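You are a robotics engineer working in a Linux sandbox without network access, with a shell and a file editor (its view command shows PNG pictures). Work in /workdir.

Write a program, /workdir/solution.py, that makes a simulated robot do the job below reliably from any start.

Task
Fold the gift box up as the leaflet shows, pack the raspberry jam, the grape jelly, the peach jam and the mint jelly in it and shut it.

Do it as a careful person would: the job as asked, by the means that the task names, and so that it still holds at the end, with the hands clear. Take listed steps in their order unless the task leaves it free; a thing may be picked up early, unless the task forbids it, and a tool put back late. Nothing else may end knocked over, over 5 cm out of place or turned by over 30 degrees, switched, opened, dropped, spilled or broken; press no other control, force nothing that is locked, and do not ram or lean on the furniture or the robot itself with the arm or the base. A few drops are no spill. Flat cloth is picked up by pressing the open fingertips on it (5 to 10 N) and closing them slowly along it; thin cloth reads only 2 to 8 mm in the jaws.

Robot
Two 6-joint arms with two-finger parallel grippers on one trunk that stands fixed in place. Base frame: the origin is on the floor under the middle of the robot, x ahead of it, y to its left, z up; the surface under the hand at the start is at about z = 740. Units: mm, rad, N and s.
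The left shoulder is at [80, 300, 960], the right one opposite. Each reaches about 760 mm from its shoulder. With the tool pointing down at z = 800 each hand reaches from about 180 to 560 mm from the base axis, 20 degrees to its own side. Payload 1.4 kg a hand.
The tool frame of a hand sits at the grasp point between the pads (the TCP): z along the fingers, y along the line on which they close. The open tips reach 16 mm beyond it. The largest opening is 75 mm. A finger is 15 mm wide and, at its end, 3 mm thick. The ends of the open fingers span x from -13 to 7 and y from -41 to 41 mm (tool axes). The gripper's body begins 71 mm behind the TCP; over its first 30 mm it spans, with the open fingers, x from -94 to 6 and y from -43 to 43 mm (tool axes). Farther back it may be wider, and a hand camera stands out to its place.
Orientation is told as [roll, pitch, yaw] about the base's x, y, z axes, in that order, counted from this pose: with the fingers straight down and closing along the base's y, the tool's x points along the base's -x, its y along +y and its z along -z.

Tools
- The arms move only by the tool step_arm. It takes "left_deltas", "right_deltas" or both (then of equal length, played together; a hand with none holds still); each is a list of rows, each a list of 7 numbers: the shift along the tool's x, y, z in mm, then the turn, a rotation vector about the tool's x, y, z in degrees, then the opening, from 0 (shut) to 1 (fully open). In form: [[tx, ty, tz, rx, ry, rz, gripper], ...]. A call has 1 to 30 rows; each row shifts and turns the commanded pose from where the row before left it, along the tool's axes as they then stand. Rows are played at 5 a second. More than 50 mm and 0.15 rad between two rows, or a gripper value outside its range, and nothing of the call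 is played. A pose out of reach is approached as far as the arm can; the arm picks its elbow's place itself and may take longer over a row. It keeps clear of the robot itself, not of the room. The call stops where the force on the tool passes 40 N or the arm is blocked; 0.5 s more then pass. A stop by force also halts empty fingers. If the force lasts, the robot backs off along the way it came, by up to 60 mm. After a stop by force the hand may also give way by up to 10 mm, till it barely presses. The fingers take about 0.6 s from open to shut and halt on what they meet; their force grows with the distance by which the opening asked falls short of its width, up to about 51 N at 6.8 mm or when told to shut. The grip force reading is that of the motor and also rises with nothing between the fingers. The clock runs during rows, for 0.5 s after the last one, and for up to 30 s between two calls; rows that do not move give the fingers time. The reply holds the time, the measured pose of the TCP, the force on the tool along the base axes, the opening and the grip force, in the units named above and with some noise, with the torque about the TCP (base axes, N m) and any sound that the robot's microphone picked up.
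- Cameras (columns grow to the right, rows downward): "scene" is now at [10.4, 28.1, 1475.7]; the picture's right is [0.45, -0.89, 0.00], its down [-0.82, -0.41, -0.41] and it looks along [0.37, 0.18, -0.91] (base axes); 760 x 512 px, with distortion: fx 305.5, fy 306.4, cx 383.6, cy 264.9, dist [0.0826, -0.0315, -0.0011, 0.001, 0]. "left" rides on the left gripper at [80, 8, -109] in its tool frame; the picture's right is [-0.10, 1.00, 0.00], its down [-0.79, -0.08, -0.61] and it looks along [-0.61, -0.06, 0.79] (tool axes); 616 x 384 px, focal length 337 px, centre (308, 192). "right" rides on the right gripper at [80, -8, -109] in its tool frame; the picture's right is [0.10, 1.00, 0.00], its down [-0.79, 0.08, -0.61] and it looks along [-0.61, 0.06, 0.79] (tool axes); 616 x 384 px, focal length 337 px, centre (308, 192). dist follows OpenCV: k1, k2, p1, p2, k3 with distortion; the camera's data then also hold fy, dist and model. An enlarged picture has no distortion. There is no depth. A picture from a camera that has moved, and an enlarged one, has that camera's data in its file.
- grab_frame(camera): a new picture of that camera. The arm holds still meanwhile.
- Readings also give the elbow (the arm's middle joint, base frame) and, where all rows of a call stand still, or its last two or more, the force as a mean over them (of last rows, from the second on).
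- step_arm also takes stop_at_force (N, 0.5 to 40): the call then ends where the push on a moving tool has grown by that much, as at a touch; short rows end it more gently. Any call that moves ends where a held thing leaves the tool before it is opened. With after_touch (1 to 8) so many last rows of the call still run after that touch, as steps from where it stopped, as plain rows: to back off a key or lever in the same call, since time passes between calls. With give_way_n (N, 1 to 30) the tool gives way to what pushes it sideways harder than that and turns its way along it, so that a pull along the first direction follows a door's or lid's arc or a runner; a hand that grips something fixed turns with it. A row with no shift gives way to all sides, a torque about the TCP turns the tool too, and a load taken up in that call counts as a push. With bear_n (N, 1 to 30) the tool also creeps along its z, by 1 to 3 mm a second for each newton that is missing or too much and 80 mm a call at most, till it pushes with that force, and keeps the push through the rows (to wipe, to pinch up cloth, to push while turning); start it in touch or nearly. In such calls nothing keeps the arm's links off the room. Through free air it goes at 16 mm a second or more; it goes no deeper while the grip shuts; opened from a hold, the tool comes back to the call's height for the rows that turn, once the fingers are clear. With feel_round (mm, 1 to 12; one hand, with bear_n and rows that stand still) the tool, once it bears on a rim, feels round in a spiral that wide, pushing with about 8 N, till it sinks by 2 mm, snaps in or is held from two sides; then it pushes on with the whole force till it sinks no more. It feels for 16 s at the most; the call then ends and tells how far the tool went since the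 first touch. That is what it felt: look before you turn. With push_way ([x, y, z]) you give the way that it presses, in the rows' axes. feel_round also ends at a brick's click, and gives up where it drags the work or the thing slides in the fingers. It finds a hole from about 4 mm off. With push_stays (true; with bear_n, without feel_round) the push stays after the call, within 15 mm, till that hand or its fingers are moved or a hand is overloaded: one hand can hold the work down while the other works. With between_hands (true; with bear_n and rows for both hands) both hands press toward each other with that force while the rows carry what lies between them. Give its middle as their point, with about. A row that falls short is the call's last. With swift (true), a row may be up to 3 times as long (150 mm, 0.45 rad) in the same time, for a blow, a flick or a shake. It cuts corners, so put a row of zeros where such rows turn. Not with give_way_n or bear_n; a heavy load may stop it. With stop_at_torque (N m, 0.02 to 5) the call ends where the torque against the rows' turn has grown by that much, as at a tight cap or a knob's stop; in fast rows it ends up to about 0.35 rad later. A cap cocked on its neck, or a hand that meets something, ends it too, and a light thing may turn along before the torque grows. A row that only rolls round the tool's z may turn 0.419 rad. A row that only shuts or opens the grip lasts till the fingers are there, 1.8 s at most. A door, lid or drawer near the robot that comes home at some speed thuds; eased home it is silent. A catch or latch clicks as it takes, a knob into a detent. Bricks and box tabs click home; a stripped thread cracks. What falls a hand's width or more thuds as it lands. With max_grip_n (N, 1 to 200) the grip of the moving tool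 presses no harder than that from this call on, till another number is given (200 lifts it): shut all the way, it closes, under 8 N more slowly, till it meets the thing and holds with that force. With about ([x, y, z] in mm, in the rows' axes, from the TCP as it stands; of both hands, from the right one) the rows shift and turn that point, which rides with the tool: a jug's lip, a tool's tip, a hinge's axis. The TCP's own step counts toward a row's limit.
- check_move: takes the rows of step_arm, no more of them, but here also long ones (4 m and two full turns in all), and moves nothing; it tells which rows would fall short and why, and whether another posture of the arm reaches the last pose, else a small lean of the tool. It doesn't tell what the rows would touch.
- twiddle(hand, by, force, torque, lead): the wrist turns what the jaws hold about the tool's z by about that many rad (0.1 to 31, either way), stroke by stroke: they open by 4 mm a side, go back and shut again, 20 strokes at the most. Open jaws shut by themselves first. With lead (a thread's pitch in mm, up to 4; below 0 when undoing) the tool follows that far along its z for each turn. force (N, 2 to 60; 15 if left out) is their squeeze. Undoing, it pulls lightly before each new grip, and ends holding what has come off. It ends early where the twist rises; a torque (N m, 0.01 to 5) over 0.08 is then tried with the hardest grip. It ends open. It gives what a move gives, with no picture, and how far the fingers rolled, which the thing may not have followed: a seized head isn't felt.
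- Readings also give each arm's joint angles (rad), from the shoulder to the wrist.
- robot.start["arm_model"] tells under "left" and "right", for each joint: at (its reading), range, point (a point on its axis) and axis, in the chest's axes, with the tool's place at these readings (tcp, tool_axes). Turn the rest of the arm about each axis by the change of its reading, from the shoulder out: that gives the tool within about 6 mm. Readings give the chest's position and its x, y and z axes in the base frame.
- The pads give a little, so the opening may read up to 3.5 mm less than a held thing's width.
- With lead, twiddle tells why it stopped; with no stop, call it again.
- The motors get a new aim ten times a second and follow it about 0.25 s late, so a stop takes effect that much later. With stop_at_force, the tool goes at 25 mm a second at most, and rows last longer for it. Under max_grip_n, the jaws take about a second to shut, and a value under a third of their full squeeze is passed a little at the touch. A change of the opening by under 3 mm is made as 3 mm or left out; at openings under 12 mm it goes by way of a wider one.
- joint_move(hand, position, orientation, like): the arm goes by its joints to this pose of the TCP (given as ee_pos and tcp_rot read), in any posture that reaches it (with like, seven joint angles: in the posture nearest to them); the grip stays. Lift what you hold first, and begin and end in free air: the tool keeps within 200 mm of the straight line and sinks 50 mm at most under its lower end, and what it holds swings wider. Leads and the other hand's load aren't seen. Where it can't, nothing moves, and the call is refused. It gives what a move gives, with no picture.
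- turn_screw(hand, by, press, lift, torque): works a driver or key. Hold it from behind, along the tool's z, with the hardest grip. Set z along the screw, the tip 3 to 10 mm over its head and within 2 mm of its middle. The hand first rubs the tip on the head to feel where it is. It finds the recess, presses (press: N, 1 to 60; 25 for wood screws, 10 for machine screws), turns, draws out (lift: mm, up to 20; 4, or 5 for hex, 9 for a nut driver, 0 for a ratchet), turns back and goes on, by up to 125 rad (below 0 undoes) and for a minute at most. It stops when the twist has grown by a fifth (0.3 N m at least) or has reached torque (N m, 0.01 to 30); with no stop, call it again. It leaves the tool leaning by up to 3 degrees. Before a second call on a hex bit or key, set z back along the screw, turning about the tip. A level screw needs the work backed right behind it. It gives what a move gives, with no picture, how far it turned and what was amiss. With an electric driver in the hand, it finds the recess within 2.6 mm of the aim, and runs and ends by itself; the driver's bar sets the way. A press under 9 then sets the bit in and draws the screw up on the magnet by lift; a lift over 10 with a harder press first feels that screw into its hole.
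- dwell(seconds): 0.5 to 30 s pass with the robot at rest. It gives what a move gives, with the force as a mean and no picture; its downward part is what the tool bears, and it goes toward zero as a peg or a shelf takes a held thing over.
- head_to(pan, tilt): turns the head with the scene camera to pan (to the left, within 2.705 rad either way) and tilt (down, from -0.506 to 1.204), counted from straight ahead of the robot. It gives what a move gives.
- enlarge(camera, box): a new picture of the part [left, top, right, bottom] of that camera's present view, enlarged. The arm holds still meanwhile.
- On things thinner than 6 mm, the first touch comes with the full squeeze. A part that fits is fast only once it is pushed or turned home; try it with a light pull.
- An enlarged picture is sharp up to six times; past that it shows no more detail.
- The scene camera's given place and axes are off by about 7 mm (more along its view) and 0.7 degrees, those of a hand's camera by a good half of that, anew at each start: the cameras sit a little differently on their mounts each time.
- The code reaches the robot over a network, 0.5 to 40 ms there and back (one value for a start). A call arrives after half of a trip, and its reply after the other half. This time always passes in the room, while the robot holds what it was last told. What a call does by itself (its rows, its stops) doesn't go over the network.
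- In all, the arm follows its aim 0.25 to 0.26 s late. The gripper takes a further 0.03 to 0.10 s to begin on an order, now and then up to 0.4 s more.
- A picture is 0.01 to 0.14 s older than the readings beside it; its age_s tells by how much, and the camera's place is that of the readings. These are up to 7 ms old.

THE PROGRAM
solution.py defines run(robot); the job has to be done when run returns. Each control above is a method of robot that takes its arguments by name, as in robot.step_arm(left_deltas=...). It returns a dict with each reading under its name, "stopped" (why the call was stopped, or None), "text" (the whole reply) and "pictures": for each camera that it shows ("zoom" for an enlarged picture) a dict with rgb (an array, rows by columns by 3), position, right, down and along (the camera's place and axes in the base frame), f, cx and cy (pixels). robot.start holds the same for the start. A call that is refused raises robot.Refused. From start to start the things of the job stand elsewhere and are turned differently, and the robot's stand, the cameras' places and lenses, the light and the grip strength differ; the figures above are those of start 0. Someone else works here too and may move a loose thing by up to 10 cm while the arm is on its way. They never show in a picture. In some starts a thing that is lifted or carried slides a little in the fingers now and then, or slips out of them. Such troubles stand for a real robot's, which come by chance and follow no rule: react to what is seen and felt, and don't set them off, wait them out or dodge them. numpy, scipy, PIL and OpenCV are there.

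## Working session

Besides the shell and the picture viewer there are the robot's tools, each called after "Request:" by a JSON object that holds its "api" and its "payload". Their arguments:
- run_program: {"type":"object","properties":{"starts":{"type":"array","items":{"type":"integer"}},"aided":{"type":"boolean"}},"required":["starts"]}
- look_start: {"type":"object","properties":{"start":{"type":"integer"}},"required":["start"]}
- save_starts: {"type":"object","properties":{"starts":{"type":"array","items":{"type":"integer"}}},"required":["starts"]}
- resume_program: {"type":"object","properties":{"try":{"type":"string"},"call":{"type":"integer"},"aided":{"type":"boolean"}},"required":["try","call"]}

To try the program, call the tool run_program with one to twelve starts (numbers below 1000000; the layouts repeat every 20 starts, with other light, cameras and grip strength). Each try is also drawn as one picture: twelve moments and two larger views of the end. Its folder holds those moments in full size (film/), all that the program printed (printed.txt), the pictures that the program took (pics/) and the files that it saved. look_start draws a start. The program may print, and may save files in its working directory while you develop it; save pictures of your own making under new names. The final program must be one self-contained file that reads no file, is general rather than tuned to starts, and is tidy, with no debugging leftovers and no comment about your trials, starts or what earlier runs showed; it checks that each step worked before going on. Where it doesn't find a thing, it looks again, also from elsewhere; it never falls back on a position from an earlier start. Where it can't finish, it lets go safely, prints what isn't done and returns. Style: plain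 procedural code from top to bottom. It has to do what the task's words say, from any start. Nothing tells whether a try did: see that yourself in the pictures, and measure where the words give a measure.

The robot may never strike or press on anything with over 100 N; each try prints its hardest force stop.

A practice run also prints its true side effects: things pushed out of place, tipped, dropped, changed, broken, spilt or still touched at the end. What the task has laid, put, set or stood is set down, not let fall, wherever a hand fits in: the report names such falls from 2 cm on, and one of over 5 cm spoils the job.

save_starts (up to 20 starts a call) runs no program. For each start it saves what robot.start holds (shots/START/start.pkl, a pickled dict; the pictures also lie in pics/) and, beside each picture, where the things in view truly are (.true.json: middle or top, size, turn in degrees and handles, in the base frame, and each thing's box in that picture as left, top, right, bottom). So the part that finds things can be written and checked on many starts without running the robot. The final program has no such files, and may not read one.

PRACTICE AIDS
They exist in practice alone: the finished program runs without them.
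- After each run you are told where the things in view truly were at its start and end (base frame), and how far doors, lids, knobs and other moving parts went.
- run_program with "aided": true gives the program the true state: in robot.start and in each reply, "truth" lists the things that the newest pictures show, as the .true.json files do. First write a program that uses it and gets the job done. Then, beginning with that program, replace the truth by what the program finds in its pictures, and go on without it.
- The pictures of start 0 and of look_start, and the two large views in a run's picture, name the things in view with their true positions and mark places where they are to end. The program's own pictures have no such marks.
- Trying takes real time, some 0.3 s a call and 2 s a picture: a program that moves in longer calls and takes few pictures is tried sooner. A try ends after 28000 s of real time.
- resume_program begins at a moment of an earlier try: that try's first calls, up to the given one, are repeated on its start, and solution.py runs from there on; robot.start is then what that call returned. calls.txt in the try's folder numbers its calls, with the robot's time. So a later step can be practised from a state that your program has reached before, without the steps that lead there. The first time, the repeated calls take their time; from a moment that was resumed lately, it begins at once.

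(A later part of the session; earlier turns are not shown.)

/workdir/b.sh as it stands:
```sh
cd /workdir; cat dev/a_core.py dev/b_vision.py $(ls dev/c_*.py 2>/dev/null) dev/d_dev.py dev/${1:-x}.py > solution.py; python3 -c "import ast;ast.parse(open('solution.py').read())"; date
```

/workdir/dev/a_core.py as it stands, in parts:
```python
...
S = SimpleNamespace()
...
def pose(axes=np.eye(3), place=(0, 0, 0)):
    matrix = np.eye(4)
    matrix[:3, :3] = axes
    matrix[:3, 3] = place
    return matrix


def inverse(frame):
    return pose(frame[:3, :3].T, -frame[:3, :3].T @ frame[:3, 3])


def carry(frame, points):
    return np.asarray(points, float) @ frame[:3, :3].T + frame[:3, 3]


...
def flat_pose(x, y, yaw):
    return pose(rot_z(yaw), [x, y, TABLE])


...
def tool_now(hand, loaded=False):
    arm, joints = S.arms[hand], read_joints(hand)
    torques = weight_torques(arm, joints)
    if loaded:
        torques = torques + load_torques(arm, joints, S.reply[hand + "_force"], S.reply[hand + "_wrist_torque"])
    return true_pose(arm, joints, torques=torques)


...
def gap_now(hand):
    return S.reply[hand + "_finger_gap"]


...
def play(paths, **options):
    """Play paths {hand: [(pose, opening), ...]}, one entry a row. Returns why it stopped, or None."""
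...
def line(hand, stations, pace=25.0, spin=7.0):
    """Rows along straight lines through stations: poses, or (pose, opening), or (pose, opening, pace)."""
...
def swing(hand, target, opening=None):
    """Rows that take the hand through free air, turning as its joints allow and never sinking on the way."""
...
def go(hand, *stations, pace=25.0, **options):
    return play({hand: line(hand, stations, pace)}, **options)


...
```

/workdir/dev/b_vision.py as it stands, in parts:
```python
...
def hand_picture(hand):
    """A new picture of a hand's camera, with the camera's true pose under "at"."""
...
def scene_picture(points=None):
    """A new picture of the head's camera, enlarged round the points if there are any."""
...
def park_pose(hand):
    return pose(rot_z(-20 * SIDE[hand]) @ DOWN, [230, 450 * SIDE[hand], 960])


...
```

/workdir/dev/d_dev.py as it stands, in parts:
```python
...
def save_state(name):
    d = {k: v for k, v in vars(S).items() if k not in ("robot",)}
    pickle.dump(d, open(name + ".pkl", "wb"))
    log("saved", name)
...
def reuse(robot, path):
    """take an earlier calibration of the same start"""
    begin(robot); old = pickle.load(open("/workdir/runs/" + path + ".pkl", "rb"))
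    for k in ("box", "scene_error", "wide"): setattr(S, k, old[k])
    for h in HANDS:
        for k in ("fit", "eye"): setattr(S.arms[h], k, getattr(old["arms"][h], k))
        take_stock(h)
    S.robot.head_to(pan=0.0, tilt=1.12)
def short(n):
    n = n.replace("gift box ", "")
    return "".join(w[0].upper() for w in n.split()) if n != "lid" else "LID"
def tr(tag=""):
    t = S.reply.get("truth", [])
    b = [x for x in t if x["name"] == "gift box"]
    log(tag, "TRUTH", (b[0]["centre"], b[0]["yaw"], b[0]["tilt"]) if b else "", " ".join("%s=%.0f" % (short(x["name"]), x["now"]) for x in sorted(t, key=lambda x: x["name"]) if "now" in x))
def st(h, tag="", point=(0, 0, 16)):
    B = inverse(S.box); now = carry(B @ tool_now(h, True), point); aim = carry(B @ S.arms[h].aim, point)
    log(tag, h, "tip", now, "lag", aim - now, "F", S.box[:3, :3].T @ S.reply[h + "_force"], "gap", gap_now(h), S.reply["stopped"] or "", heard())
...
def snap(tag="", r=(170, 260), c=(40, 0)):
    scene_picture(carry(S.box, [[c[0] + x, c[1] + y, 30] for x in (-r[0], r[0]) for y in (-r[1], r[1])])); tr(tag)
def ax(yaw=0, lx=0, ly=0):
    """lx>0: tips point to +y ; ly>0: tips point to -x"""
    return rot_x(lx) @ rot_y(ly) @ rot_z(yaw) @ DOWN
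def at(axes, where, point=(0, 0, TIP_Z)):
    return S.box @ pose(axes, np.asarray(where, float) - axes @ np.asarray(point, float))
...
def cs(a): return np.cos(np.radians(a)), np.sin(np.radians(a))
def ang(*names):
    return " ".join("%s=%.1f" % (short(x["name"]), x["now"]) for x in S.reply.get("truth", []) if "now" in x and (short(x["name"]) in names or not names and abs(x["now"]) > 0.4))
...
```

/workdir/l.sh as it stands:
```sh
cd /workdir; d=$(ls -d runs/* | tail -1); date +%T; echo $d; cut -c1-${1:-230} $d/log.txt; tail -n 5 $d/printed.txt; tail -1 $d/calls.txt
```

```bash
cd /workdir; cat > dev/x.py <<'EOF'
def run(robot):
    reuse(robot, "006_start2/cal")
    h = "left"; Y = 70
    play({"right": swing("right", park_pose("right"), 1), h: swing(h, at(ax(-90, 0, -2), (-36, Y, 40), (0, 37.5, 16)), 1)})
    pt = (0, 37.5, 16); L = ax(-90, 0, -2)
    go(h, at(L, (-37, Y, 9), pt), (at(L, (-37, Y, -9), pt), 1, 3)); st(h, "down", pt)
    pt = (0, 34, 16)
    go(h, (at(L, (-37, Y, -9), pt), 0), max_grip_n=11); st(h, "grip %s" % S.reply[h + "_grip_force"], pt)
    for a in (2, 6, 10, 15, 20, 25, 30, 35):
        if gap_now(h) < 50: break
        pt = (0, gap_now(h) / 2, 16)
        T = at(ax(-90, 0, a), (-37, Y, -9), pt)
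        play({h: line(h, [T], 5, 2)}); st(h, "%d %s grip %s T %s" % (a, ang(), S.reply[h + "_grip_force"], S.reply[h + "_wrist_torque"]), pt)
    hand_picture(h); snap()
    go(h, (S.arms[h].aim, 1), max_grip_n=200)
    go(h, S.arms[h].aim @ pose(place=(0, -10, -60))); snap("rel"); robot.dwell(seconds=3); snap("rel")
    R = ax(0, 0); L = ax(0, -15); pt = (0, 37.5, 16)
    play({"left": swing("left", at(L, (10, 264, 40), pt), 1)})
    play({"right": swing("right", at(R, (10, -20, 60)), 1)})
    go("right", at(R, (10, -20, 8)), (at(R, (10, -20, -10)), 1, 4)); st("right")
    go("left", at(L, (20, 264, 4), pt), (at(L, (20, 264, -1), pt), 1, 2)); st("left", "", pt)
    z0 = carry(inverse(S.box) @ tool_now("left", True), pt)[2]
    go("left", at(L, (20, 262, z0 + 0.3), pt))
    go("left", at(L, (20, 244, z0 + 0.3), pt), pace=4); st("left", "push", pt)
    for a in (2, 4, 8, 15, 25, 35, 45, 55, 65):
        c, s = cs(a)
        go("left", at(L, (20, 123.3 + (135 - 14) * c, z0 + 133 * s), pt), pace=3 if a < 10 else 6); st("left", "%d " % a + ang(), pt)
    snap()
    go("left", at(L, (20, 300, 150), pt)); snap("rel"); robot.dwell(seconds=3); snap("rel")
    save_state("s")
EOF
sh b.sh
```

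```text
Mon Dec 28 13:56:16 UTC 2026
```

Request:
{"api": "run_program", "payload": {"starts": [2], "aided": true}}

```text
start 2: the program ran to its end; ended at 47 s after 35 calls; force stops 0; side effects: gift is still touched; picture: runs/014_start2/film.png
truly, at the start (base frame, mm): gift box middle [384.0, -2.0, 741.0], turned -88.0 degrees; raspberry jam middle [479.0, 220.0, 761.0], turned -178.0 degrees; gift box inside top [388.0, -2.0, 743.0], turned -88.0 degrees; grape jelly middle [597.0, 288.0, 761.0], turned 22.0 degrees; peach jam middle [460.0, -335.0, 761.0], turned -1.0 degrees; mint jelly middle [593.0, -352.0, 761.0], turned -43.0 degrees; gift box left outer wall middle [379.0, 154.0, 741.0], turned to -0.0 degrees (shut 90.0, open 0.0); gift box left wall top middle [378.0, 190.0, 741.0], turned to -0.0 degrees (shut 90.0, open 0.0); gift box left front ear middle [308.0, 133.0, 741.0], turned to -0.0 degrees (shut 90.0, open 0.0); gift box left inner wall middle [377.0, 224.0, 741.0], turned to -0.0 degrees (shut 90.0, open 0.0); gift box left back ear middle [452.0, 138.0, 741.0], turned to 0.0 degrees (shut 90.0, open 0.0); gift box right front ear middle [316.0, -142.0, 741.0], turned to -0.0 degrees (shut 90.0, open 0.0); gift box left lid wing middle [525.0, 137.0, 741.0], turned to 0.0 degrees (shut 90.0, open 0.0); gift box front wall middle [310.0, -4.0, 741.0], turned to -0.0 degrees (shut 90.0, open 0.0); gift box right outer wall middle [388.0, -158.0, 741.0], turned to -0.0 degrees (shut 90.0, open 0.0); gift box right wall top middle [389.0, -194.0, 741.0], turned to -0.0 degrees (shut 90.0, open 0.0)
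truly, at the end (base frame, mm): gift box middle [380.0, -2.0, 741.0], turned -88.0 degrees; raspberry jam middle [479.0, 220.0, 761.0], turned -178.0 degrees; gift box inside top [384.0, -2.0, 743.0], turned -88.0 degrees; grape jelly middle [597.0, 288.0, 761.0], turned 22.0 degrees; gift box back wall middle [454.0, 0.0, 741.0], turned to 0.0 degrees (shut 90.0, open 0.0); gift box front wall middle [307.0, -4.0, 742.0], turned to 0.1 degrees (shut 90.0, open 0.0); gift box right back ear middle [457.0, -137.0, 742.0], turned to 0.0 degrees (shut 90.0, open 0.0); gift box lid middle [527.0, 3.0, 741.0], turned to -0.0 degrees (shut 90.0, open 0.0); gift box right outer wall middle [385.0, -158.0, 742.0], turned to 0.0 degrees (shut 90.0, open 0.0); gift box right front ear middle [313.0, -142.0, 742.0], turned to 0.0 degrees (shut 90.0, open 0.0); gift box left back ear middle [448.0, 138.0, 742.0], turned to 0.0 degrees (shut 90.0, open 0.0); gift box right wall top middle [386.0, -194.0, 742.0], turned to -0.0 degrees (shut 90.0, open 0.0); gift box right lid wing middle [529.0, -132.0, 742.0], turned to 0.0 degrees (shut 90.0, open 0.0); gift box left outer wall middle [375.0, 154.0, 742.0], turned to 0.4 degrees (shut 90.0, open 0.0); gift box left inner wall middle [373.0, 225.0, 742.0], turned to 0.2 degrees (shut 90.0, open 0.0); gift box left front ear middle [304.0, 134.0, 742.0], turned to 0.0 degrees (shut 90.0, open 0.0)
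truly, parts that move: gift box left outer wall turns from 90 (shut) to 0 (open) degrees: -0 at the start, -0 to 5.3 on the way, 0.4 at the end; gift box left wall top turns from 90 (shut) to 0 (open) degrees: -0 at the start, -0 to 8.9 on the way, -0 at the end; gift box left front ear turns from 90 (shut) to 0 (open) degrees: -0 at the start, -0 to -0 on the way, 0 at the end; gift box left inner wall turns from 90 (shut) to 0 (open) degrees: -0 at the start, -0 to 8.6 on the way, 0.2 at the end; gift box left back ear turns from 90 (shut) to 0 (open) degrees: 0 at the start, 0 to 0 on the way, 0 at the end; gift box right front ear turns from 90 (shut) to 0 (open) degrees: -0 at the start, -0 to -0 on the way, 0 at the end; gift box left lid wing turns from 90 (shut) to 0 (open) degrees: 0 at the start, 0 to 0 on the way, 0 at the end; gift box front wall turns from 90 (shut) to 0 (open) degrees: -0 at the start, -0 to 12.8 on the way, 0.1 at the end
```

```bash
cd /workdir; sh l.sh
```

```text
13:58:27
runs/014_start2
   6.2 down left tip [-36.7  70.5   2.8] lag [ -0.3  -0.5 -11.8] F [-0.1 -1.8 25.2] gap 74.80  
   7.3 grip 9.0 left tip [-39.1  72.5   2.7] lag [  2.1  -2.5 -11.7] F [-7.4 -2.1 25.7] gap 69.30  
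   8.2 2 FW=4.1 grip 8.7 T [-0.02, -0.9, -0.24] left tip [-37.9  71.2   2.6] lag [  0.9  -1.2 -11.6] F [-6.  -4.2 21.8] gap 69.10  
   9.4 6 FW=8.4 grip 7.9 T [0.01, -0.91, -0.28] left tip [-37.9  71.    2.9] lag [  0.9  -1.  -11.9] F [-3.8 -3.7 21.1] gap 69.10  
  10.3 10 FW=12.8 grip 7.0 T [-0.13, -1.0, -0.26] left tip [-38.   71.5   3.1] lag [  1.   -1.5 -12.1] F [-3.3 -2.4 20.4] gap 68.90  
  12.3 15  grip 0.1 T [-0.13, -0.44, -0.01] left tip [-31.1  70.5   0.6] lag [-5.9 -0.5 -9.6] F [ 2.8 -0.9 15.5] gap 47.30  
  12.3  TRUTH ([381.0, -2.0, 742.0], -88.0, 0) BW=-0 FW=0 LBE=0 LFE=0 LIW=-0 LLW=0 LOW=0 LWT=-0 LID=-0 RFE=0
  14.8 rel TRUTH ([380.0, -2.0, 742.0], -88.0, 0) BW=-0 FW=0 LBE=0 LFE=0 LIW=-0 LLW=0 LOW=0 LWT=-0 LID=-0 RFE=0
  14.8 rel TRUTH ([380.0, -2.0, 742.0], -88.0, 0) BW=-0 FW=0 LBE=0 LFE=0 LIW=-0 LLW=0 LOW=0 LWT=-0 LID=-0 RFE=0
  26.6  right tip [ 10.6 -18.1   1.9] lag [ -0.6  -1.9 -11.9] F [ 0.7  1.2 15.4] gap 74.80  
  28.2  left tip [ 19.7 264.3   0.9] lag [ 0.3 -0.3 -1.9] F [-0.7  0.4  3.4] gap 74.80  
  30.4 push left tip [ 18.3 258.9   1. ] lag [  1.7 -14.9   0.2] F [-1.3  4.5  3. ] gap 75.00  
  31.4 2 LOW=0.8 left tip [ 21.6 258.6   2.9] lag [ -1.6 -14.4   2.6] F [ 2.4  2.9 -1.4] gap 75.00  
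  32.3 4 LIW=0.8 LWT=1.0 LOW=2.0 left tip [ 19.5 258.7   7.9] lag [  0.5 -14.7   2.2] F [-0.3  4.6 -0.8] gap 75.00  
  33.6 8 LIW=3.6 LWT=3.9 LOW=2.9 left tip [ 20.6 257.8  16.6] lag [ -0.6 -14.6   2.8] F [ 1.3  3.6 -1.1] gap 75.00  
  34.7 15 LIW=8.6 LWT=8.9 LOW=5.3 left tip [ 18.7 253.9  33.3] lag [  1.3 -13.8   2. ] F [-1.4  3.7 -0.3] gap 75.00  
  36.0 25  left tip [ 20.4 236.1  54.9] lag [-0.4 -3.1  2.2] F [ 0.1 -0.1 -1.4] gap 75.00  
  37.4 35  left tip [ 20.2 225.   74.3] lag [-0.2 -2.6  2.9] F [ 0.3  1.  -1.3] gap 75.00  
  38.7 45  left tip [ 20.2 211.4  92.1] lag [-0.2 -2.5  2.8] F [-0.4 -0.2 -0.4] gap 75.00  
  40.0 55  left tip [ 18.6 195.4 107.6] lag [ 1.4 -2.7  2.2] F [-2.1  0.3 -0.9] gap 75.00  
  41.3 65  left tip [ 21.7 175.2 121.3] lag [-1.7 -0.7  0.1] F [ 1.2 -0.1 -0.4] gap 75.00  
  41.3  TRUTH ([380.0, -2.0, 741.0], -88.0, 0) BW=0 FW=0 LBE=0 LIW=0 LOW=0 LWT=-0 LID=-0 RBE=0 RFE=0 ROW=0
  43.1 rel TRUTH ([380.0, -2.0, 741.0], -88.0, 0) BW=0 FW=0 LBE=0 LOW=0 LID=-0 RBE=0 RFE=0 RLW=0 ROW=0 RWT=-0
  43.1 rel TRUTH ([380.0, -2.0, 741.0], -88.0, 0) BW=0 FW=0 LBE=0 LOW=0 LID=-0 RBE=0 RFE=0 RLW=0 ROW=0 RWT=-0
  43.1 saved s
35 46.6 s enlarge
```

```bash
cd /workdir; cat >> dev/d_dev.py <<'EOF'
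def tip(h, pt=(0, 0, 16)): return carry(inverse(S.box) @ tool_now(h, True), pt)
EOF
cat > dev/x.py <<'EOF'
def run(robot):
    reuse(robot, "006_start2/cal")
    R = ax(0, 0); L = ax(0, -5); pt = (0, 37.5, 16)
    play({"left": swing("left", at(L, (20, 264, 40), pt), 1), "right": swing("right", at(R, (20, -40, 60)), 1)})
    go("right", at(R, (20, -40, 8)), (at(R, (20, -40, -16)), 1, 4)); st("right")
    go("left", at(L, (20, 264, 4), pt), (at(L, (20, 264, -1), pt), 1, 2)); st("left", "", pt)
    z0 = tip("left", pt)[2]
    go("left", at(L, (20, 262, z0), pt))
    go("left", at(L, (20, 232, z0), pt), pace=4); st("left", "push", pt)
    for z in (3, 7, 14, 22, 30, 40, 50, 60, 70, 80, 90, 95, 95):
        p = tip("left", pt)
        go("left", at(L, (20, p[1] - 27, z), pt), pace=4); st("left", ang(), pt)
        if p[1] < 150: break
    snap(); hand_picture("left")
    p = tip("left", pt)
    go("left", at(L, (20, 280, p[2]), pt), pace=8); snap("rel"); robot.dwell(seconds=3); snap("rel")
    save_state("s")
EOF
sh b.sh
```

```text
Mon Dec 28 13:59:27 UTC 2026
```

Request:
{"api": "run_program", "payload": {"starts": [2], "aided": true}}

```text
start 2: the program ran to its end; ended at 32 s after 23 calls; force stops 0; side effects: gift is still touched; picture: runs/015_start2/film.png
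truly, at the start (base frame, mm): gift box middle [384.0, -2.0, 741.0], turned -88.0 degrees; raspberry jam middle [479.0, 220.0, 761.0], turned -178.0 degrees; gift box inside top [388.0, -2.0, 743.0], turned -88.0 degrees; grape jelly middle [597.0, 288.0, 761.0], turned 22.0 degrees; peach jam middle [460.0, -335.0, 761.0], turned -1.0 degrees; mint jelly middle [593.0, -352.0, 761.0], turned -43.0 degrees; gift box left outer wall middle [379.0, 154.0, 741.0], turned to -0.0 degrees (shut 90.0, open 0.0); gift box left wall top middle [378.0, 190.0, 741.0], turned to -0.0 degrees (shut 90.0, open 0.0); gift box left front ear middle [308.0, 133.0, 741.0], turned to -0.0 degrees (shut 90.0, open 0.0); gift box left inner wall middle [377.0, 224.0, 741.0], turned to -0.0 degrees (shut 90.0, open 0.0); gift box left back ear middle [452.0, 138.0, 741.0], turned to 0.0 degrees (shut 90.0, open 0.0); gift box right front ear middle [316.0, -142.0, 741.0], turned to -0.0 degrees (shut 90.0, open 0.0); gift box left lid wing middle [525.0, 137.0, 741.0], turned to 0.0 degrees (shut 90.0, open 0.0); gift box front wall middle [310.0, -4.0, 741.0], turned to -0.0 degrees (shut 90.0, open 0.0); gift box right outer wall middle [388.0, -158.0, 741.0], turned to -0.0 degrees (shut 90.0, open 0.0); gift box right wall top middle [389.0, -194.0, 741.0], turned to -0.0 degrees (shut 90.0, open 0.0)
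truly, at the end (base frame, mm): gift box middle [384.0, -2.0, 741.0], turned -88.0 degrees; raspberry jam middle [479.0, 220.0, 761.0], turned -178.0 degrees; gift box inside top [388.0, -2.0, 743.0], turned -88.0 degrees; grape jelly middle [597.0, 288.0, 761.0], turned 22.0 degrees; gift box back wall middle [458.0, 0.0, 741.0], turned to 0.0 degrees (shut 90.0, open 0.0); gift box left inner wall middle [377.0, 224.0, 744.0], turned to 5.6 degrees (shut 90.0, open 0.0); gift box front wall middle [310.0, -5.0, 742.0], turned to -0.0 degrees (shut 90.0, open 0.0); gift box right back ear middle [460.0, -138.0, 741.0], turned to 0.0 degrees (shut 90.0, open 0.0); gift box left wall top middle [378.0, 189.0, 742.0], turned to -0.3 degrees (shut 90.0, open 0.0); gift box right outer wall middle [388.0, -158.0, 741.0], turned to 0.0 degrees (shut 90.0, open 0.0); gift box lid middle [530.0, 2.0, 742.0], turned to -0.0 degrees (shut 90.0, open 0.0); gift box right front ear middle [315.0, -142.0, 741.0], turned to 0.0 degrees (shut 90.0, open 0.0); gift box left outer wall middle [379.0, 154.0, 742.0], turned to 0.0 degrees (shut 90.0, open 0.0); gift box right wall top middle [389.0, -194.0, 742.0], turned to -0.0 degrees (shut 90.0, open 0.0); gift box right lid wing middle [532.0, -133.0, 741.0], turned to 0.0 degrees (shut 90.0, open 0.0); gift box left back ear middle [452.0, 137.0, 742.0], turned to 0.0 degrees (shut 90.0, open 0.0)
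truly, parts that move: gift box left outer wall turns from 90 (shut) to 0 (open) degrees: -0 at the start, -0 to -0 on the way, 0 at the end; gift box left wall top turns from 90 (shut) to 0 (open) degrees: -0 at the start, -0.3 to 15.4 on the way, -0.3 at the end; gift box left front ear turns from 90 (shut) to 0 (open) degrees: -0 at the start, -0 to -0 on the way, -0 at the end; gift box left inner wall turns from 90 (shut) to 0 (open) degrees: -0 at the start, -0 to 22.6 on the way, 5.6 at the end; gift box left back ear turns from 90 (shut) to 0 (open) degrees: 0 at the start, 0 to 0 on the way, 0 at the end; gift box right front ear turns from 90 (shut) to 0 (open) degrees: -0 at the start, -0 to -0 on the way, 0 at the end; gift box left lid wing turns from 90 (shut) to 0 (open) degrees: 0 at the start, 0 to 0 on the way, 0 at the end; gift box front wall turns from 90 (shut) to 0 (open) degrees: -0 at the start, -0 to -0 on the way, -0 at the end
```

```bash
cd /workdir; sh l.sh
```

```text
14:01:29
runs/015_start2
   5.2  right tip [ 20.6 -38.7   1.3] lag [ -0.6  -1.3 -17.3] F [ 1.5  0.8 25.4] gap 74.80  
   6.7  left tip [ 20.1 264.3   0.8] lag [-0.1 -0.3 -1.8] F [-0.9  0.7  1.4] gap 75.00  
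   9.7 push left tip [ 19.  257.9   4.9] lag [  1.  -25.9  -4.1] F [-0.3 10.   4. ] gap 75.00  
  10.5 LIW=1.6 LWT=1.5 left tip [ 21.2 257.6   5.3] lag [ -1.2 -26.6  -2.3] F [1.4 8.9 1.4] gap 75.00  
  11.4 LIW=3.2 LWT=3.0 left tip [ 20.4 257.6   9.1] lag [ -0.4 -27.   -2.1] F [ 0.4  8.8 -0.3] gap 75.00  
  12.3 LIW=6.1 LWT=6.0 left tip [ 21.2 256.   15.4] lag [ -1.2 -25.4  -1.4] F [1.  5.7 0.3] gap 75.00  
  13.4 LIW=9.9 LWT=9.7 left tip [ 20.8 254.   24.1] lag [ -0.8 -25.   -2.1] F [0.6 6.5 1.3] gap 75.00  
  14.6 LIW=14.0 LWT=13.8 left tip [ 20.1 250.4  32.6] lag [ -0.1 -23.4  -2.6] F [-0.1  6.   0.6] gap 75.00  
  15.7 LIW=22.6 LWT=15.4 left tip [ 20.8 244.2  42.1] lag [ -0.8 -20.8  -2.1] F [0.4 5.  1. ] gap 75.00  
  16.8 LIW=5.6 left tip [ 21.8 220.3  49.3] lag [-1.8 -3.1  0.7] F [ 1.   0.6 -0.5] gap 75.00  
  18.7 LIW=5.6 left tip [ 21.5 194.6  60.8] lag [-1.5 -1.4 -0.8] F [-0.4 -0.2  0.2] gap 75.00  
  20.6 LIW=5.6 left tip [ 21.  169.2  70.6] lag [-1.  -1.6 -0.6] F [-0.5  0.2  0. ] gap 75.00  
  22.6  left tip [ 20.5 144.7  80.6] lag [-0.5 -2.4 -0.6] F [-2.   1.3  0.1] gap 75.00  
  23.9  left tip [ 21.7 131.5  84.9] lag [ -1.7 -13.9   5.1] F [-0.  -1.   0.3] gap 75.00  left hand out of reach, approached as far as the arm can: row 4 (row 4: the arm would meet the other arm; short by 3.0 mm and 0.0 rad)
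  23.9  TRUTH ([384.0, -2.0, 741.0], -88.0, 0) BW=0 FW=-0 LBE=0 LFE=-0 LOW=0 LWT=-0 LID=-0 RBE=0 RFE=0 ROW=0
  28.7 rel TRUTH ([384.0, -2.0, 741.0], -88.0, 0) BW=0 FW=-0 LIW=6 LOW=0 LWT=-0 LID=-0 RBE=0 RFE=0 ROW=0 RWT=-0
  28.7 rel TRUTH ([384.0, -2.0, 741.0], -88.0, 0) BW=0 FW=-0 LIW=6 LOW=0 LWT=-0 LID=-0 RBE=0 RFE=0 ROW=0 RWT=-0
  28.7 saved s
23 32.2 s enlarge
```

```bash
cd /workdir; cat >> dev/d_dev.py <<'EOF'
def sync(tag=""):
    """box pose from the truth"""
    scene_picture()
    t = {x["name"]: x for x in S.reply["truth"]}; b = t["gift box"]
    yaws = [b["yaw"] + 90 if b["yaw"] < 0 else b["yaw"] - 90]
    for n in ("gift box front wall", "gift box back wall"):
        if n in t: yaws.append(np.degrees(np.arctan(-t[n]["axis"][0] / t[n]["axis"][1])))
    S.box = flat_pose(b["centre"][0], b["centre"][1], np.mean(yaws)); tr(tag)
    for x in S.reply["truth"]:
        if "now" in x: S.A[short(x["name"])] = x["now"]
S.A = {}
EOF
cat > dev/x.py <<'EOF'
def pinch_lift(h, Y, grip, tilts, press=-11, first=True):
    pt = (0, 37.5, 16); L = ax(-90, 0, -2)
    go(h, (at(L, (-36, Y, 60), pt), 1), at(L, (-37, Y, 9), pt), (at(L, (-37, Y, press), pt), 1, 4)); st(h, "down", pt)
    pt = (0, 34, 16)
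    go(h, (at(L, (-37, Y, press), pt), 0), max_grip_n=grip); st(h, "grip %s" % S.reply[h + "_grip_force"], pt)
    for a in tilts:
        if gap_now(h) < 40: break
        pt = (0, gap_now(h) / 2, 16)
        T = at(ax(-90, 0, a), (-37, Y, press), pt)
        play({h: line(h, [T], 5, 2.5)}); st(h, "%d %s grip %s T %s" % (a, ang(), S.reply[h + "_grip_force"], S.reply[h + "_wrist_torque"]), pt)
    hand_picture(h)
def run(robot):
    reuse(robot, "006_start2/cal")
    h = "left"; Y = 85
    play({"right": swing("right", park_pose("right"), 1), h: swing(h, at(ax(-90, 0, -2), (-36, Y, 60), (0, 37.5, 16)), 1)})
    pinch_lift(h, Y, 20, (6, 12, 18, 24, 30, 36))
    pt = (0, gap_now(h) / 2, 16)
    play({h: line(h, [at(ax(-90, 0, 16), (-37, Y, -3), pt)], 5, 4)}); st(h, "back " + ang(), pt)
    go(h, (S.arms[h].aim, 1), max_grip_n=200)
    go(h, S.arms[h].aim @ pose(place=(0, 0, -60))); sync("rel")
    pinch_lift(h, Y, 14, (6, 12, 18, 24, 30, 36))
    pt = (0, gap_now(h) / 2, 16)
    play({h: line(h, [at(ax(-90, 0, 16), (-37, Y, -3), pt)], 5, 4)}); st(h, "back " + ang(), pt)
    go(h, (S.arms[h].aim, 1), max_grip_n=200)
    go(h, S.arms[h].aim @ pose(place=(0, 0, -60))); sync("rel")
    save_state("s")
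EOF
sh b.sh
```

```text
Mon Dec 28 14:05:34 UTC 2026
```

Request:
{"api": "run_program", "payload": {"starts": [2], "aided": true}}

```text
start 2: the program ran to its end; ended at 32 s after 25 calls; force stops 0; side effects: none; picture: runs/016_start2/film.png
truly, at the start (base frame, mm): gift box middle [384.0, -2.0, 741.0], turned -88.0 degrees; raspberry jam middle [479.0, 220.0, 761.0], turned -178.0 degrees; gift box inside top [388.0, -2.0, 743.0], turned -88.0 degrees; grape jelly middle [597.0, 288.0, 761.0], turned 22.0 degrees; peach jam middle [460.0, -335.0, 761.0], turned -1.0 degrees; mint jelly middle [593.0, -352.0, 761.0], turned -43.0 degrees; gift box left outer wall middle [379.0, 154.0, 741.0], turned to -0.0 degrees (shut 90.0, open 0.0); gift box left wall top middle [378.0, 190.0, 741.0], turned to -0.0 degrees (shut 90.0, open 0.0); gift box left front ear middle [308.0, 133.0, 741.0], turned to -0.0 degrees (shut 90.0, open 0.0); gift box left inner wall middle [377.0, 224.0, 741.0], turned to -0.0 degrees (shut 90.0, open 0.0); gift box left back ear middle [452.0, 138.0, 741.0], turned to 0.0 degrees (shut 90.0, open 0.0); gift box right front ear middle [316.0, -142.0, 741.0], turned to -0.0 degrees (shut 90.0, open 0.0); gift box left lid wing middle [525.0, 137.0, 741.0], turned to 0.0 degrees (shut 90.0, open 0.0); gift box front wall middle [310.0, -4.0, 741.0], turned to -0.0 degrees (shut 90.0, open 0.0); gift box right outer wall middle [388.0, -158.0, 741.0], turned to -0.0 degrees (shut 90.0, open 0.0); gift box right wall top middle [389.0, -194.0, 741.0], turned to -0.0 degrees (shut 90.0, open 0.0)
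truly, at the end (base frame, mm): gift box middle [393.0, 5.0, 742.0], turned -91.0 degrees; raspberry jam middle [479.0, 220.0, 761.0], turned -178.0 degrees; gift box inside top [397.0, 5.0, 743.0], turned -91.0 degrees; grape jelly middle [597.0, 288.0, 761.0], turned 22.0 degrees; peach jam middle [460.0, -335.0, 761.0], turned -1.0 degrees; mint jelly middle [593.0, -352.0, 761.0], turned -43.0 degrees; gift box left front ear middle [324.0, 145.0, 745.0], turned to 0.0 degrees (shut 90.0, open 0.0); gift box left outer wall middle [396.0, 161.0, 742.0], turned to 0.0 degrees (shut 90.0, open 0.0); gift box front wall middle [319.0, 7.0, 745.0], turned to 6.7 degrees (shut 90.0, open 0.0); gift box left back ear middle [468.0, 142.0, 742.0], turned to 0.0 degrees (shut 90.0, open 0.0); gift box left wall top middle [397.0, 197.0, 742.0], turned to -0.0 degrees (shut 90.0, open 0.0); gift box back wall middle [467.0, 4.0, 742.0], turned to -0.0 degrees (shut 90.0, open 0.0); gift box left inner wall middle [397.0, 232.0, 742.0], turned to -0.0 degrees (shut 90.0, open 0.0); gift box left lid wing middle [540.0, 137.0, 742.0], turned to 0.0 degrees (shut 90.0, open 0.0); gift box lid middle [539.0, 2.0, 742.0], turned to -0.0 degrees (shut 90.0, open 0.0); gift box right front ear middle [318.0, -131.0, 745.0], turned to 0.0 degrees (shut 90.0, open 0.0)
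truly, parts that move: gift box left outer wall turns from 90 (shut) to 0 (open) degrees: -0 at the start, -0 to 0.1 on the way, 0 at the end; gift box left wall top turns from 90 (shut) to 0 (open) degrees: -0 at the start, -0 to -0 on the way, -0 at the end; gift box left front ear turns from 90 (shut) to 0 (open) degrees: -0 at the start, -0 to -0 on the way, 0 at the end; gift box left inner wall turns from 90 (shut) to 0 (open) degrees: -0 at the start, -0 to -0 on the way, -0 at the end; gift box left back ear turns from 90 (shut) to 0 (open) degrees: 0 at the start, 0 to 0 on the way, 0 at the end; gift box right front ear turns from 90 (shut) to 0 (open) degrees: -0 at the start, -0 to -0 on the way, 0 at the end; gift box left lid wing turns from 90 (shut) to 0 (open) degrees: 0 at the start, 0 to 0 on the way, 0 at the end; gift box front wall turns from 90 (shut) to 0 (open) degrees: -0 at the start, -0 to 22.8 on the way, 6.7 at the end
```

```bash
cd /workdir; sh l.sh
```

```text
14:06:57
runs/016_start2
   6.4 down left tip [-38.8  88.    1.8] lag [  1.8  -3.  -12.8] F [-0.3 -1.7 28.1] gap 74.80  
   7.5 grip 18.8 left tip [-40.9  89.2   1.9] lag [  3.9  -4.2 -12.9] F [-7.3 -3.5 29.3] gap 68.20  
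   8.8 6 FW=8.8 grip 17.5 T [-0.01, -1.09, -0.27] left tip [-39.7  87.4   2.4] lag [  2.7  -2.4 -13.4] F [-5.4 -6.  26.1] gap 68.00  
   9.9 12 FW=15.4 grip 15.8 T [-0.15, -1.02, -0.28] left tip [-39.9  87.3   3. ] lag [  2.9  -2.3 -14. ] F [-2.6 -3.5 23.5] gap 67.50  
  11.1 18 FW=1.5 grip 0.1 T [-0.06, -0.5, -0.01] left tip [-37.4  88.4   1.5] lag [  0.4  -3.4 -12.5] F [ 0.1 -1.2 16.9] gap 52.80  
  12.9 24 FW=1.5 grip 0.1 T [0.0, -0.13, -0.07] left tip [-38.4  89.2  -3.7] lag [ 1.4 -4.2 -7.3] F [ 1.8  1.  10.2] gap 14.50  
  14.2 back FW=1.5 left tip [-46.2  88.2   0.3] lag [ 9.2 -3.2 -3.3] F [ 0.8 -0.4  1.8] gap 0.00  
  16.9 rel TRUTH ([395.0, 2.0, 742.0], -91.0, 0) BW=-0 FW=2 LBE=0 LFE=0 LIW=-0 LLW=0 LOW=0 LWT=-0 LID=0 RFE=0
  19.6 down left tip [-38.7  88.9   1.7] lag [  1.7  -3.9 -12.7] F [-2.4 -1.2 29.6] gap 74.80  
  20.8 grip 14.0 left tip [-39.3  87.5   2.6] lag [  2.3  -2.5 -13.6] F [-5.  -5.1 29.6] gap 67.50  
  22.1 6 FW=10.0 grip 13.1 T [-0.26, -1.03, -0.26] left tip [-39.7  87.5   2.6] lag [  2.7  -2.5 -13.6] F [-4.7 -4.4 25.4] gap 67.10  
  23.3 12 FW=16.6 grip 11.1 T [-0.28, -1.09, -0.23] left tip [-40.5  88.1   2.9] lag [  3.5  -3.1 -13.9] F [-3.1 -1.7 22.9] gap 66.90  
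  24.4 18 FW=22.8 grip 9.4 T [-0.25, -0.92, -0.25] left tip [-40.6  87.8   3.1] lag [  3.6  -2.8 -14.1] F [-2.  -2.  18.8] gap 66.40  
  26.1 24 FW=6.7 grip 0.1 T [-0.13, -0.41, -0.06] left tip [-37.4  87.    0.7] lag [  0.4  -2.  -11.7] F [ 3.5 -2.8 15.4] gap 50.60  
  27.3 30 FW=6.7 grip 0.1 T [-0.06, -0.15, -0.03] left tip [-43.2  87.7  -1.3] lag [ 6.2 -2.7 -9.7] F [ 1.1 -2.1  8.4] gap 30.60  
  28.9 back FW=6.7 left tip [-39.8  86.   -0.6] lag [ 2.8 -1.  -2.4] F [ 2.6 -1.4  4. ] gap 0.00  
  32.0 rel TRUTH ([393.0, 5.0, 742.0], -91.0, 0) BW=-0 FW=7 LBE=0 LFE=0 LIW=-0 LLW=0 LOW=0 LWT=-0 LID=-0 RFE=0
  32.0 saved s
25 32.0 s grab_frame
```

```bash
cd /workdir; cat > dev/x.py <<'EOF'
def rel(h):
    a = [x["now"] for x in S.reply.get("truth", []) if x["name"] == "gift box front wall"]
    if not a: return ""
    p = tip(h, (0, -gap_now(h) / 2, 16)) - [-41.5, 0, 1.5]; c, s = cs(a[0]); T = inverse(S.box) @ tool_now(h, True)
    return "outer r=%.1f n=%.1f tilt=%.1f" % (-p[0] * c + p[2] * s, p[0] * s + p[2] * c, np.degrees(np.arcsin(-T[0, 2])))
def pinch_lift(h, Y, grip, tilts, press=-10, spin=6):
    pt = (0, 37.5, 16); L = ax(-90, 0, -1)
    go(h, (at(L, (-35, Y, 60), pt), 1), at(L, (-35, Y, 9), pt), (at(L, (-35, Y, press), pt), 1, 4), max_grip_n=200); st(h, "down " + rel(h), pt)
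    pt = (0, 34, 16)
    go(h, (at(L, (-37, Y, press), pt), 0), max_grip_n=grip); st(h, "grip %s %s" % (S.reply[h + "_grip_force"], rel(h)), pt)
    g = (gap_now(h) - 3.2) / 75
    for a in tilts:
        T = at(ax(-90, 0, a), (-37, Y, press), pt)
        play({h: line(h, [(T, g)], 5, spin)}, max_grip_n=200); st(h, "%d %s grip %s %s" % (a, ang(), S.reply[h + "_grip_force"], rel(h)), pt)
    hand_picture(h)
    play({h: line(h, [at(ax(-90, 0, 16), (-37, Y, -3), pt)], 5, 4)}); st(h, "back " + ang(), pt)
    go(h, (S.arms[h].aim, 1))
    go(h, S.arms[h].aim @ pose(place=(0, 0, -60))); sync("rel")
def run(robot):
    reuse(robot, "006_start2/cal")
    h = "left"; Y = 85
    play({"right": swing("right", park_pose("right"), 1), h: swing(h, at(ax(-90, 0, -2), (-36, Y, 60), (0, 37.5, 16)), 1)})
    pinch_lift(h, Y, 10, (12, 30, 36))
    pinch_lift(h, Y, 10, (12, 30, 36))
    save_state("s")
EOF
sh b.sh
```

```text
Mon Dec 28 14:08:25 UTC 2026
```

Request:
{"api": "run_program", "payload": {"starts": [2], "aided": true}}

```text
start 2: the program ran to its end; ended at 37 s after 22 calls; force stops 0; side effects: none; picture: runs/017_start2/film.png
truly, at the start (base frame, mm): gift box middle [384.0, -2.0, 741.0], turned -88.0 degrees; raspberry jam middle [479.0, 220.0, 761.0], turned -178.0 degrees; gift box inside top [388.0, -2.0, 743.0], turned -88.0 degrees; grape jelly middle [597.0, 288.0, 761.0], turned 22.0 degrees; peach jam middle [460.0, -335.0, 761.0], turned -1.0 degrees; mint jelly middle [593.0, -352.0, 761.0], turned -43.0 degrees; gift box left outer wall middle [379.0, 154.0, 741.0], turned to -0.0 degrees (shut 90.0, open 0.0); gift box left wall top middle [378.0, 190.0, 741.0], turned to -0.0 degrees (shut 90.0, open 0.0); gift box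 left front ear middle [308.0, 133.0, 741.0], turned to -0.0 degrees (shut 90.0, open 0.0); gift box left inner wall middle [377.0, 224.0, 741.0], turned to -0.0 degrees (shut 90.0, open 0.0); gift box left back ear middle [452.0, 138.0, 741.0], turned to 0.0 degrees (shut 90.0, open 0.0); gift box right front ear middle [316.0, -142.0, 741.0], turned to -0.0 degrees (shut 90.0, open 0.0); gift box left lid wing middle [525.0, 137.0, 741.0], turned to 0.0 degrees (shut 90.0, open 0.0); gift box front wall middle [310.0, -4.0, 741.0], turned to -0.0 degrees (shut 90.0, open 0.0); gift box right outer wall middle [388.0, -158.0, 741.0], turned to -0.0 degrees (shut 90.0, open 0.0); gift box right wall top middle [389.0, -194.0, 741.0], turned to -0.0 degrees (shut 90.0, open 0.0)
truly, at the end (base frame, mm): gift box middle [384.0, -2.0, 742.0], turned -88.0 degrees; raspberry jam middle [479.0, 220.0, 761.0], turned -178.0 degrees; gift box inside top [388.0, -1.0, 743.0], turned -88.0 degrees; grape jelly middle [597.0, 288.0, 761.0], turned 22.0 degrees; peach jam middle [460.0, -335.0, 761.0], turned -1.0 degrees; mint jelly middle [593.0, -352.0, 761.0], turned -43.0 degrees; gift box left front ear middle [308.0, 134.0, 745.0], turned to 0.0 degrees (shut 90.0, open 0.0); gift box front wall middle [310.0, -4.0, 745.0], turned to 6.1 degrees (shut 90.0, open 0.0); gift box left outer wall middle [380.0, 154.0, 742.0], turned to 0.0 degrees (shut 90.0, open 0.0); gift box left wall top middle [379.0, 190.0, 742.0], turned to -0.0 degrees (shut 90.0, open 0.0); gift box left back ear middle [452.0, 138.0, 742.0], turned to 0.0 degrees (shut 90.0, open 0.0); gift box back wall middle [458.0, 1.0, 742.0], turned to -0.0 degrees (shut 90.0, open 0.0); gift box left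 inner wall middle [378.0, 225.0, 742.0], turned to -0.0 degrees (shut 90.0, open 0.0); gift box left lid wing middle [525.0, 137.0, 742.0], turned to 0.0 degrees (shut 90.0, open 0.0); gift box lid middle [530.0, 3.0, 742.0], turned to 0.0 degrees (shut 90.0, open 0.0); gift box right front ear middle [316.0, -141.0, 745.0], turned to 0.0 degrees (shut 90.0, open 0.0)
truly, parts that move: gift box left outer wall turns from 90 (shut) to 0 (open) degrees: -0 at the start, -0 to -0 on the way, 0 at the end; gift box left wall top turns from 90 (shut) to 0 (open) degrees: -0 at the start, -0 to -0 on the way, -0 at the end; gift box left front ear turns from 90 (shut) to 0 (open) degrees: -0 at the start, -0 to -0 on the way, 0 at the end; gift box left inner wall turns from 90 (shut) to 0 (open) degrees: -0 at the start, -0 to -0 on the way, -0 at the end; gift box left back ear turns from 90 (shut) to 0 (open) degrees: 0 at the start, 0 to 0 on the way, 0 at the end; gift box right front ear turns from 90 (shut) to 0 (open) degrees: -0 at the start, -0 to -0 on the way, 0 at the end; gift box left lid wing turns from 90 (shut) to 0 (open) degrees: 0 at the start, 0 to 0 on the way, 0 at the end; gift box front wall turns from 90 (shut) to 0 (open) degrees: -0 at the start, -0 to 15.2 on the way, 6.1 at the end
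```

```bash
cd /workdir; sh l.sh
```

```text
14:10:03
runs/017_start2
   6.4 down outer r=67.9 n=-1.0 tilt=-1.6 left tip [-34.7  86.9   2.6] lag [ -0.3  -1.9 -12.6] F [-6.8 -3.2 25.6] gap 74.40  
  12.3 grip 7.1 outer r=64.6 n=-1.1 tilt=-1.6 left tip [-36.8  87.8   2.5] lag [ -0.2  -2.8 -12.5] F [-7.8 -3.  25.7] gap 70.60  
  13.9 12 FW=15.2 grip 12.5 outer r=63.4 n=-1.3 tilt=11.5 left tip [-35.5  86.    3.1] lag [ -1.5  -1.  -13.1] F [-2.5 -5.  22.9] gap 70.00  
  15.3 30 FW=4.5 grip 0.0 outer r=56.1 n=31.6 tilt=30.1 left tip [-36.6  86.4   3.6] lag [ -0.4  -1.4 -13.6] F [ 5.9 -3.3 17.4] gap 66.90  
  16.2 36 FW=4.5 grip 0.0 outer r=54.6 n=38.5 tilt=36.4 left tip [-38.7  86.8   4.1] lag [  1.7  -1.8 -14.1] F [ 4.5 -1.9 15.2] gap 66.90  
  18.1 back FW=4.5 left tip [-35.3  84.8   3.5] lag [-1.7  0.2 -6.5] F [ 2.7 -2.  10.6] gap 67.10  
  20.7 rel TRUTH ([384.0, -2.0, 742.0], -88.0, 0) BW=-0 FW=4 LBE=0 LFE=0 LIW=-0 LLW=0 LOW=0 LWT=-0 LID=0 RFE=0
  23.5 down outer r=66.5 n=-6.1 tilt=-1.6 left tip [-33.6  85.6   2.6] lag [ -1.4  -0.6 -12.6] F [-7.1 -3.7 28.1] gap 74.40  
  29.4 grip 8.8 outer r=63.1 n=-6.0 tilt=-1.8 left tip [-35.7  86.6   2.7] lag [ -1.3  -1.6 -12.7] F [-6.3 -2.8 25.6] gap 70.40  
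  31.1 12 FW=6.1 grip 0.1 outer r=60.4 n=8.6 tilt=11.8 left tip [-34.7  85.3   2.8] lag [ -2.3  -0.3 -12.8] F [-1.5 -3.9 21.4] gap 66.70  
  32.4 30 FW=6.1 grip 0.1 outer r=56.7 n=30.0 tilt=30.0 left tip [-36.5  86.7   3.8] lag [ -0.5  -1.7 -13.8] F [ 2.6 -3.  17.1] gap 66.40  
  33.3 36 FW=6.1 grip 0.1 outer r=53.2 n=36.4 tilt=36.3 left tip [-36.3  85.4   3.4] lag [ -0.7  -0.4 -13.4] F [ 4.2 -4.4 14. ] gap 66.70  
  35.0 back FW=6.1 left tip [-34.5  84.4   3.7] lag [-2.5  0.6 -6.7] F [ 2.  -2.2 10.5] gap 66.90  
  37.1 rel TRUTH ([384.0, -2.0, 742.0], -88.0, 0) BW=-0 FW=6 LBE=0 LFE=0 LIW=-0 LLW=0 LOW=0 LWT=-0 LID=0 RFE=0
  37.1 saved s
22 37.1 s grab_frame
```

```bash
cd /workdir; python3 - <<'EOF'
s=open('dev/x.py').read()
s=s.replace("""    g = (gap_now(h) - 3.2) / 75
    for a in tilts:
        T = at(ax(-90, 0, a), (-37, Y, press), pt)
""","""    g0 = gap_now(h)
    for a, d, z in tilts:
        g = (g0 - d) / 75; pt = (0, (g0 - d + 3) / 2, 16)
        T = at(ax(-90, 0, a), (-38, Y, z), pt)
""").replace("pinch_lift(h, Y, 10, (12, 30, 36))","pinch_lift(h, Y, 12, ((6, 3.3, -11), (13, 6.4, -14), (20, 6.4, -16), (28, 6.4, -18), (36, 6.4, -18)))").replace("-35, Y","-36.5, Y")
open('dev/x.py','w').write(s)
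EOF
sh b.sh
```

```text
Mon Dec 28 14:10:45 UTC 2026
```

Request:
{"api": "run_program", "payload": {"starts": [2], "aided": true}}

```text
start 2: the program ran to its end; ended at 31 s after 26 calls; force stops 0; side effects: none; picture: runs/018_start2/film.png
truly, at the start (base frame, mm): gift box middle [384.0, -2.0, 741.0], turned -88.0 degrees; raspberry jam middle [479.0, 220.0, 761.0], turned -178.0 degrees; gift box inside top [388.0, -2.0, 743.0], turned -88.0 degrees; grape jelly middle [597.0, 288.0, 761.0], turned 22.0 degrees; peach jam middle [460.0, -335.0, 761.0], turned -1.0 degrees; mint jelly middle [593.0, -352.0, 761.0], turned -43.0 degrees; gift box left outer wall middle [379.0, 154.0, 741.0], turned to -0.0 degrees (shut 90.0, open 0.0); gift box left wall top middle [378.0, 190.0, 741.0], turned to -0.0 degrees (shut 90.0, open 0.0); gift box left front ear middle [308.0, 133.0, 741.0], turned to -0.0 degrees (shut 90.0, open 0.0); gift box left inner wall middle [377.0, 224.0, 741.0], turned to -0.0 degrees (shut 90.0, open 0.0); gift box left back ear middle [452.0, 138.0, 741.0], turned to 0.0 degrees (shut 90.0, open 0.0); gift box right front ear middle [316.0, -142.0, 741.0], turned to -0.0 degrees (shut 90.0, open 0.0); gift box left lid wing middle [525.0, 137.0, 741.0], turned to 0.0 degrees (shut 90.0, open 0.0); gift box front wall middle [310.0, -4.0, 741.0], turned to -0.0 degrees (shut 90.0, open 0.0); gift box right outer wall middle [388.0, -158.0, 741.0], turned to -0.0 degrees (shut 90.0, open 0.0); gift box right wall top middle [389.0, -194.0, 741.0], turned to -0.0 degrees (shut 90.0, open 0.0)
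truly, at the end (base frame, mm): gift box middle [386.0, -2.0, 742.0], turned -89.0 degrees; raspberry jam middle [479.0, 220.0, 761.0], turned -178.0 degrees; gift box inside top [390.0, -2.0, 743.0], turned -89.0 degrees; grape jelly middle [597.0, 288.0, 761.0], turned 22.0 degrees; peach jam middle [460.0, -335.0, 761.0], turned -1.0 degrees; mint jelly middle [593.0, -352.0, 761.0], turned -43.0 degrees; gift box left front ear middle [311.0, 134.0, 745.0], turned to 0.0 degrees (shut 90.0, open 0.0); gift box front wall middle [312.0, -3.0, 745.0], turned to 7.1 degrees (shut 90.0, open 0.0); gift box left outer wall middle [382.0, 154.0, 742.0], turned to 0.2 degrees (shut 90.0, open 0.0); gift box left wall top middle [381.0, 190.0, 742.0], turned to -0.0 degrees (shut 90.0, open 0.0); gift box left back ear middle [455.0, 138.0, 742.0], turned to 0.0 degrees (shut 90.0, open 0.0); gift box back wall middle [460.0, 0.0, 742.0], turned to -0.0 degrees (shut 90.0, open 0.0); gift box left inner wall middle [381.0, 225.0, 742.0], turned to -0.0 degrees (shut 90.0, open 0.0); gift box left lid wing middle [527.0, 137.0, 742.0], turned to 0.0 degrees (shut 90.0, open 0.0); gift box lid middle [532.0, 2.0, 742.0], turned to 0.0 degrees (shut 90.0, open 0.0); gift box right front ear middle [317.0, -141.0, 745.0], turned to 0.0 degrees (shut 90.0, open 0.0)
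truly, parts that move: gift box left outer wall turns from 90 (shut) to 0 (open) degrees: -0 at the start, -0 to 0.2 on the way, 0.2 at the end; gift box left wall top turns from 90 (shut) to 0 (open) degrees: -0 at the start, -0 to -0 on the way, -0 at the end; gift box left front ear turns from 90 (shut) to 0 (open) degrees: -0 at the start, -0 to -0 on the way, 0 at the end; gift box left inner wall turns from 90 (shut) to 0 (open) degrees: -0 at the start, -0 to -0 on the way, -0 at the end; gift box left back ear turns from 90 (shut) to 0 (open) degrees: 0 at the start, 0 to 0 on the way, 0 at the end; gift box right front ear turns from 90 (shut) to 0 (open) degrees: -0 at the start, -0 to -0 on the way, 0 at the end; gift box left lid wing turns from 90 (shut) to 0 (open) degrees: 0 at the start, 0 to 0 on the way, 0 at the end; gift box front wall turns from 90 (shut) to 0 (open) degrees: -0 at the start, -0 to 23.2 on the way, 7.1 at the end
```

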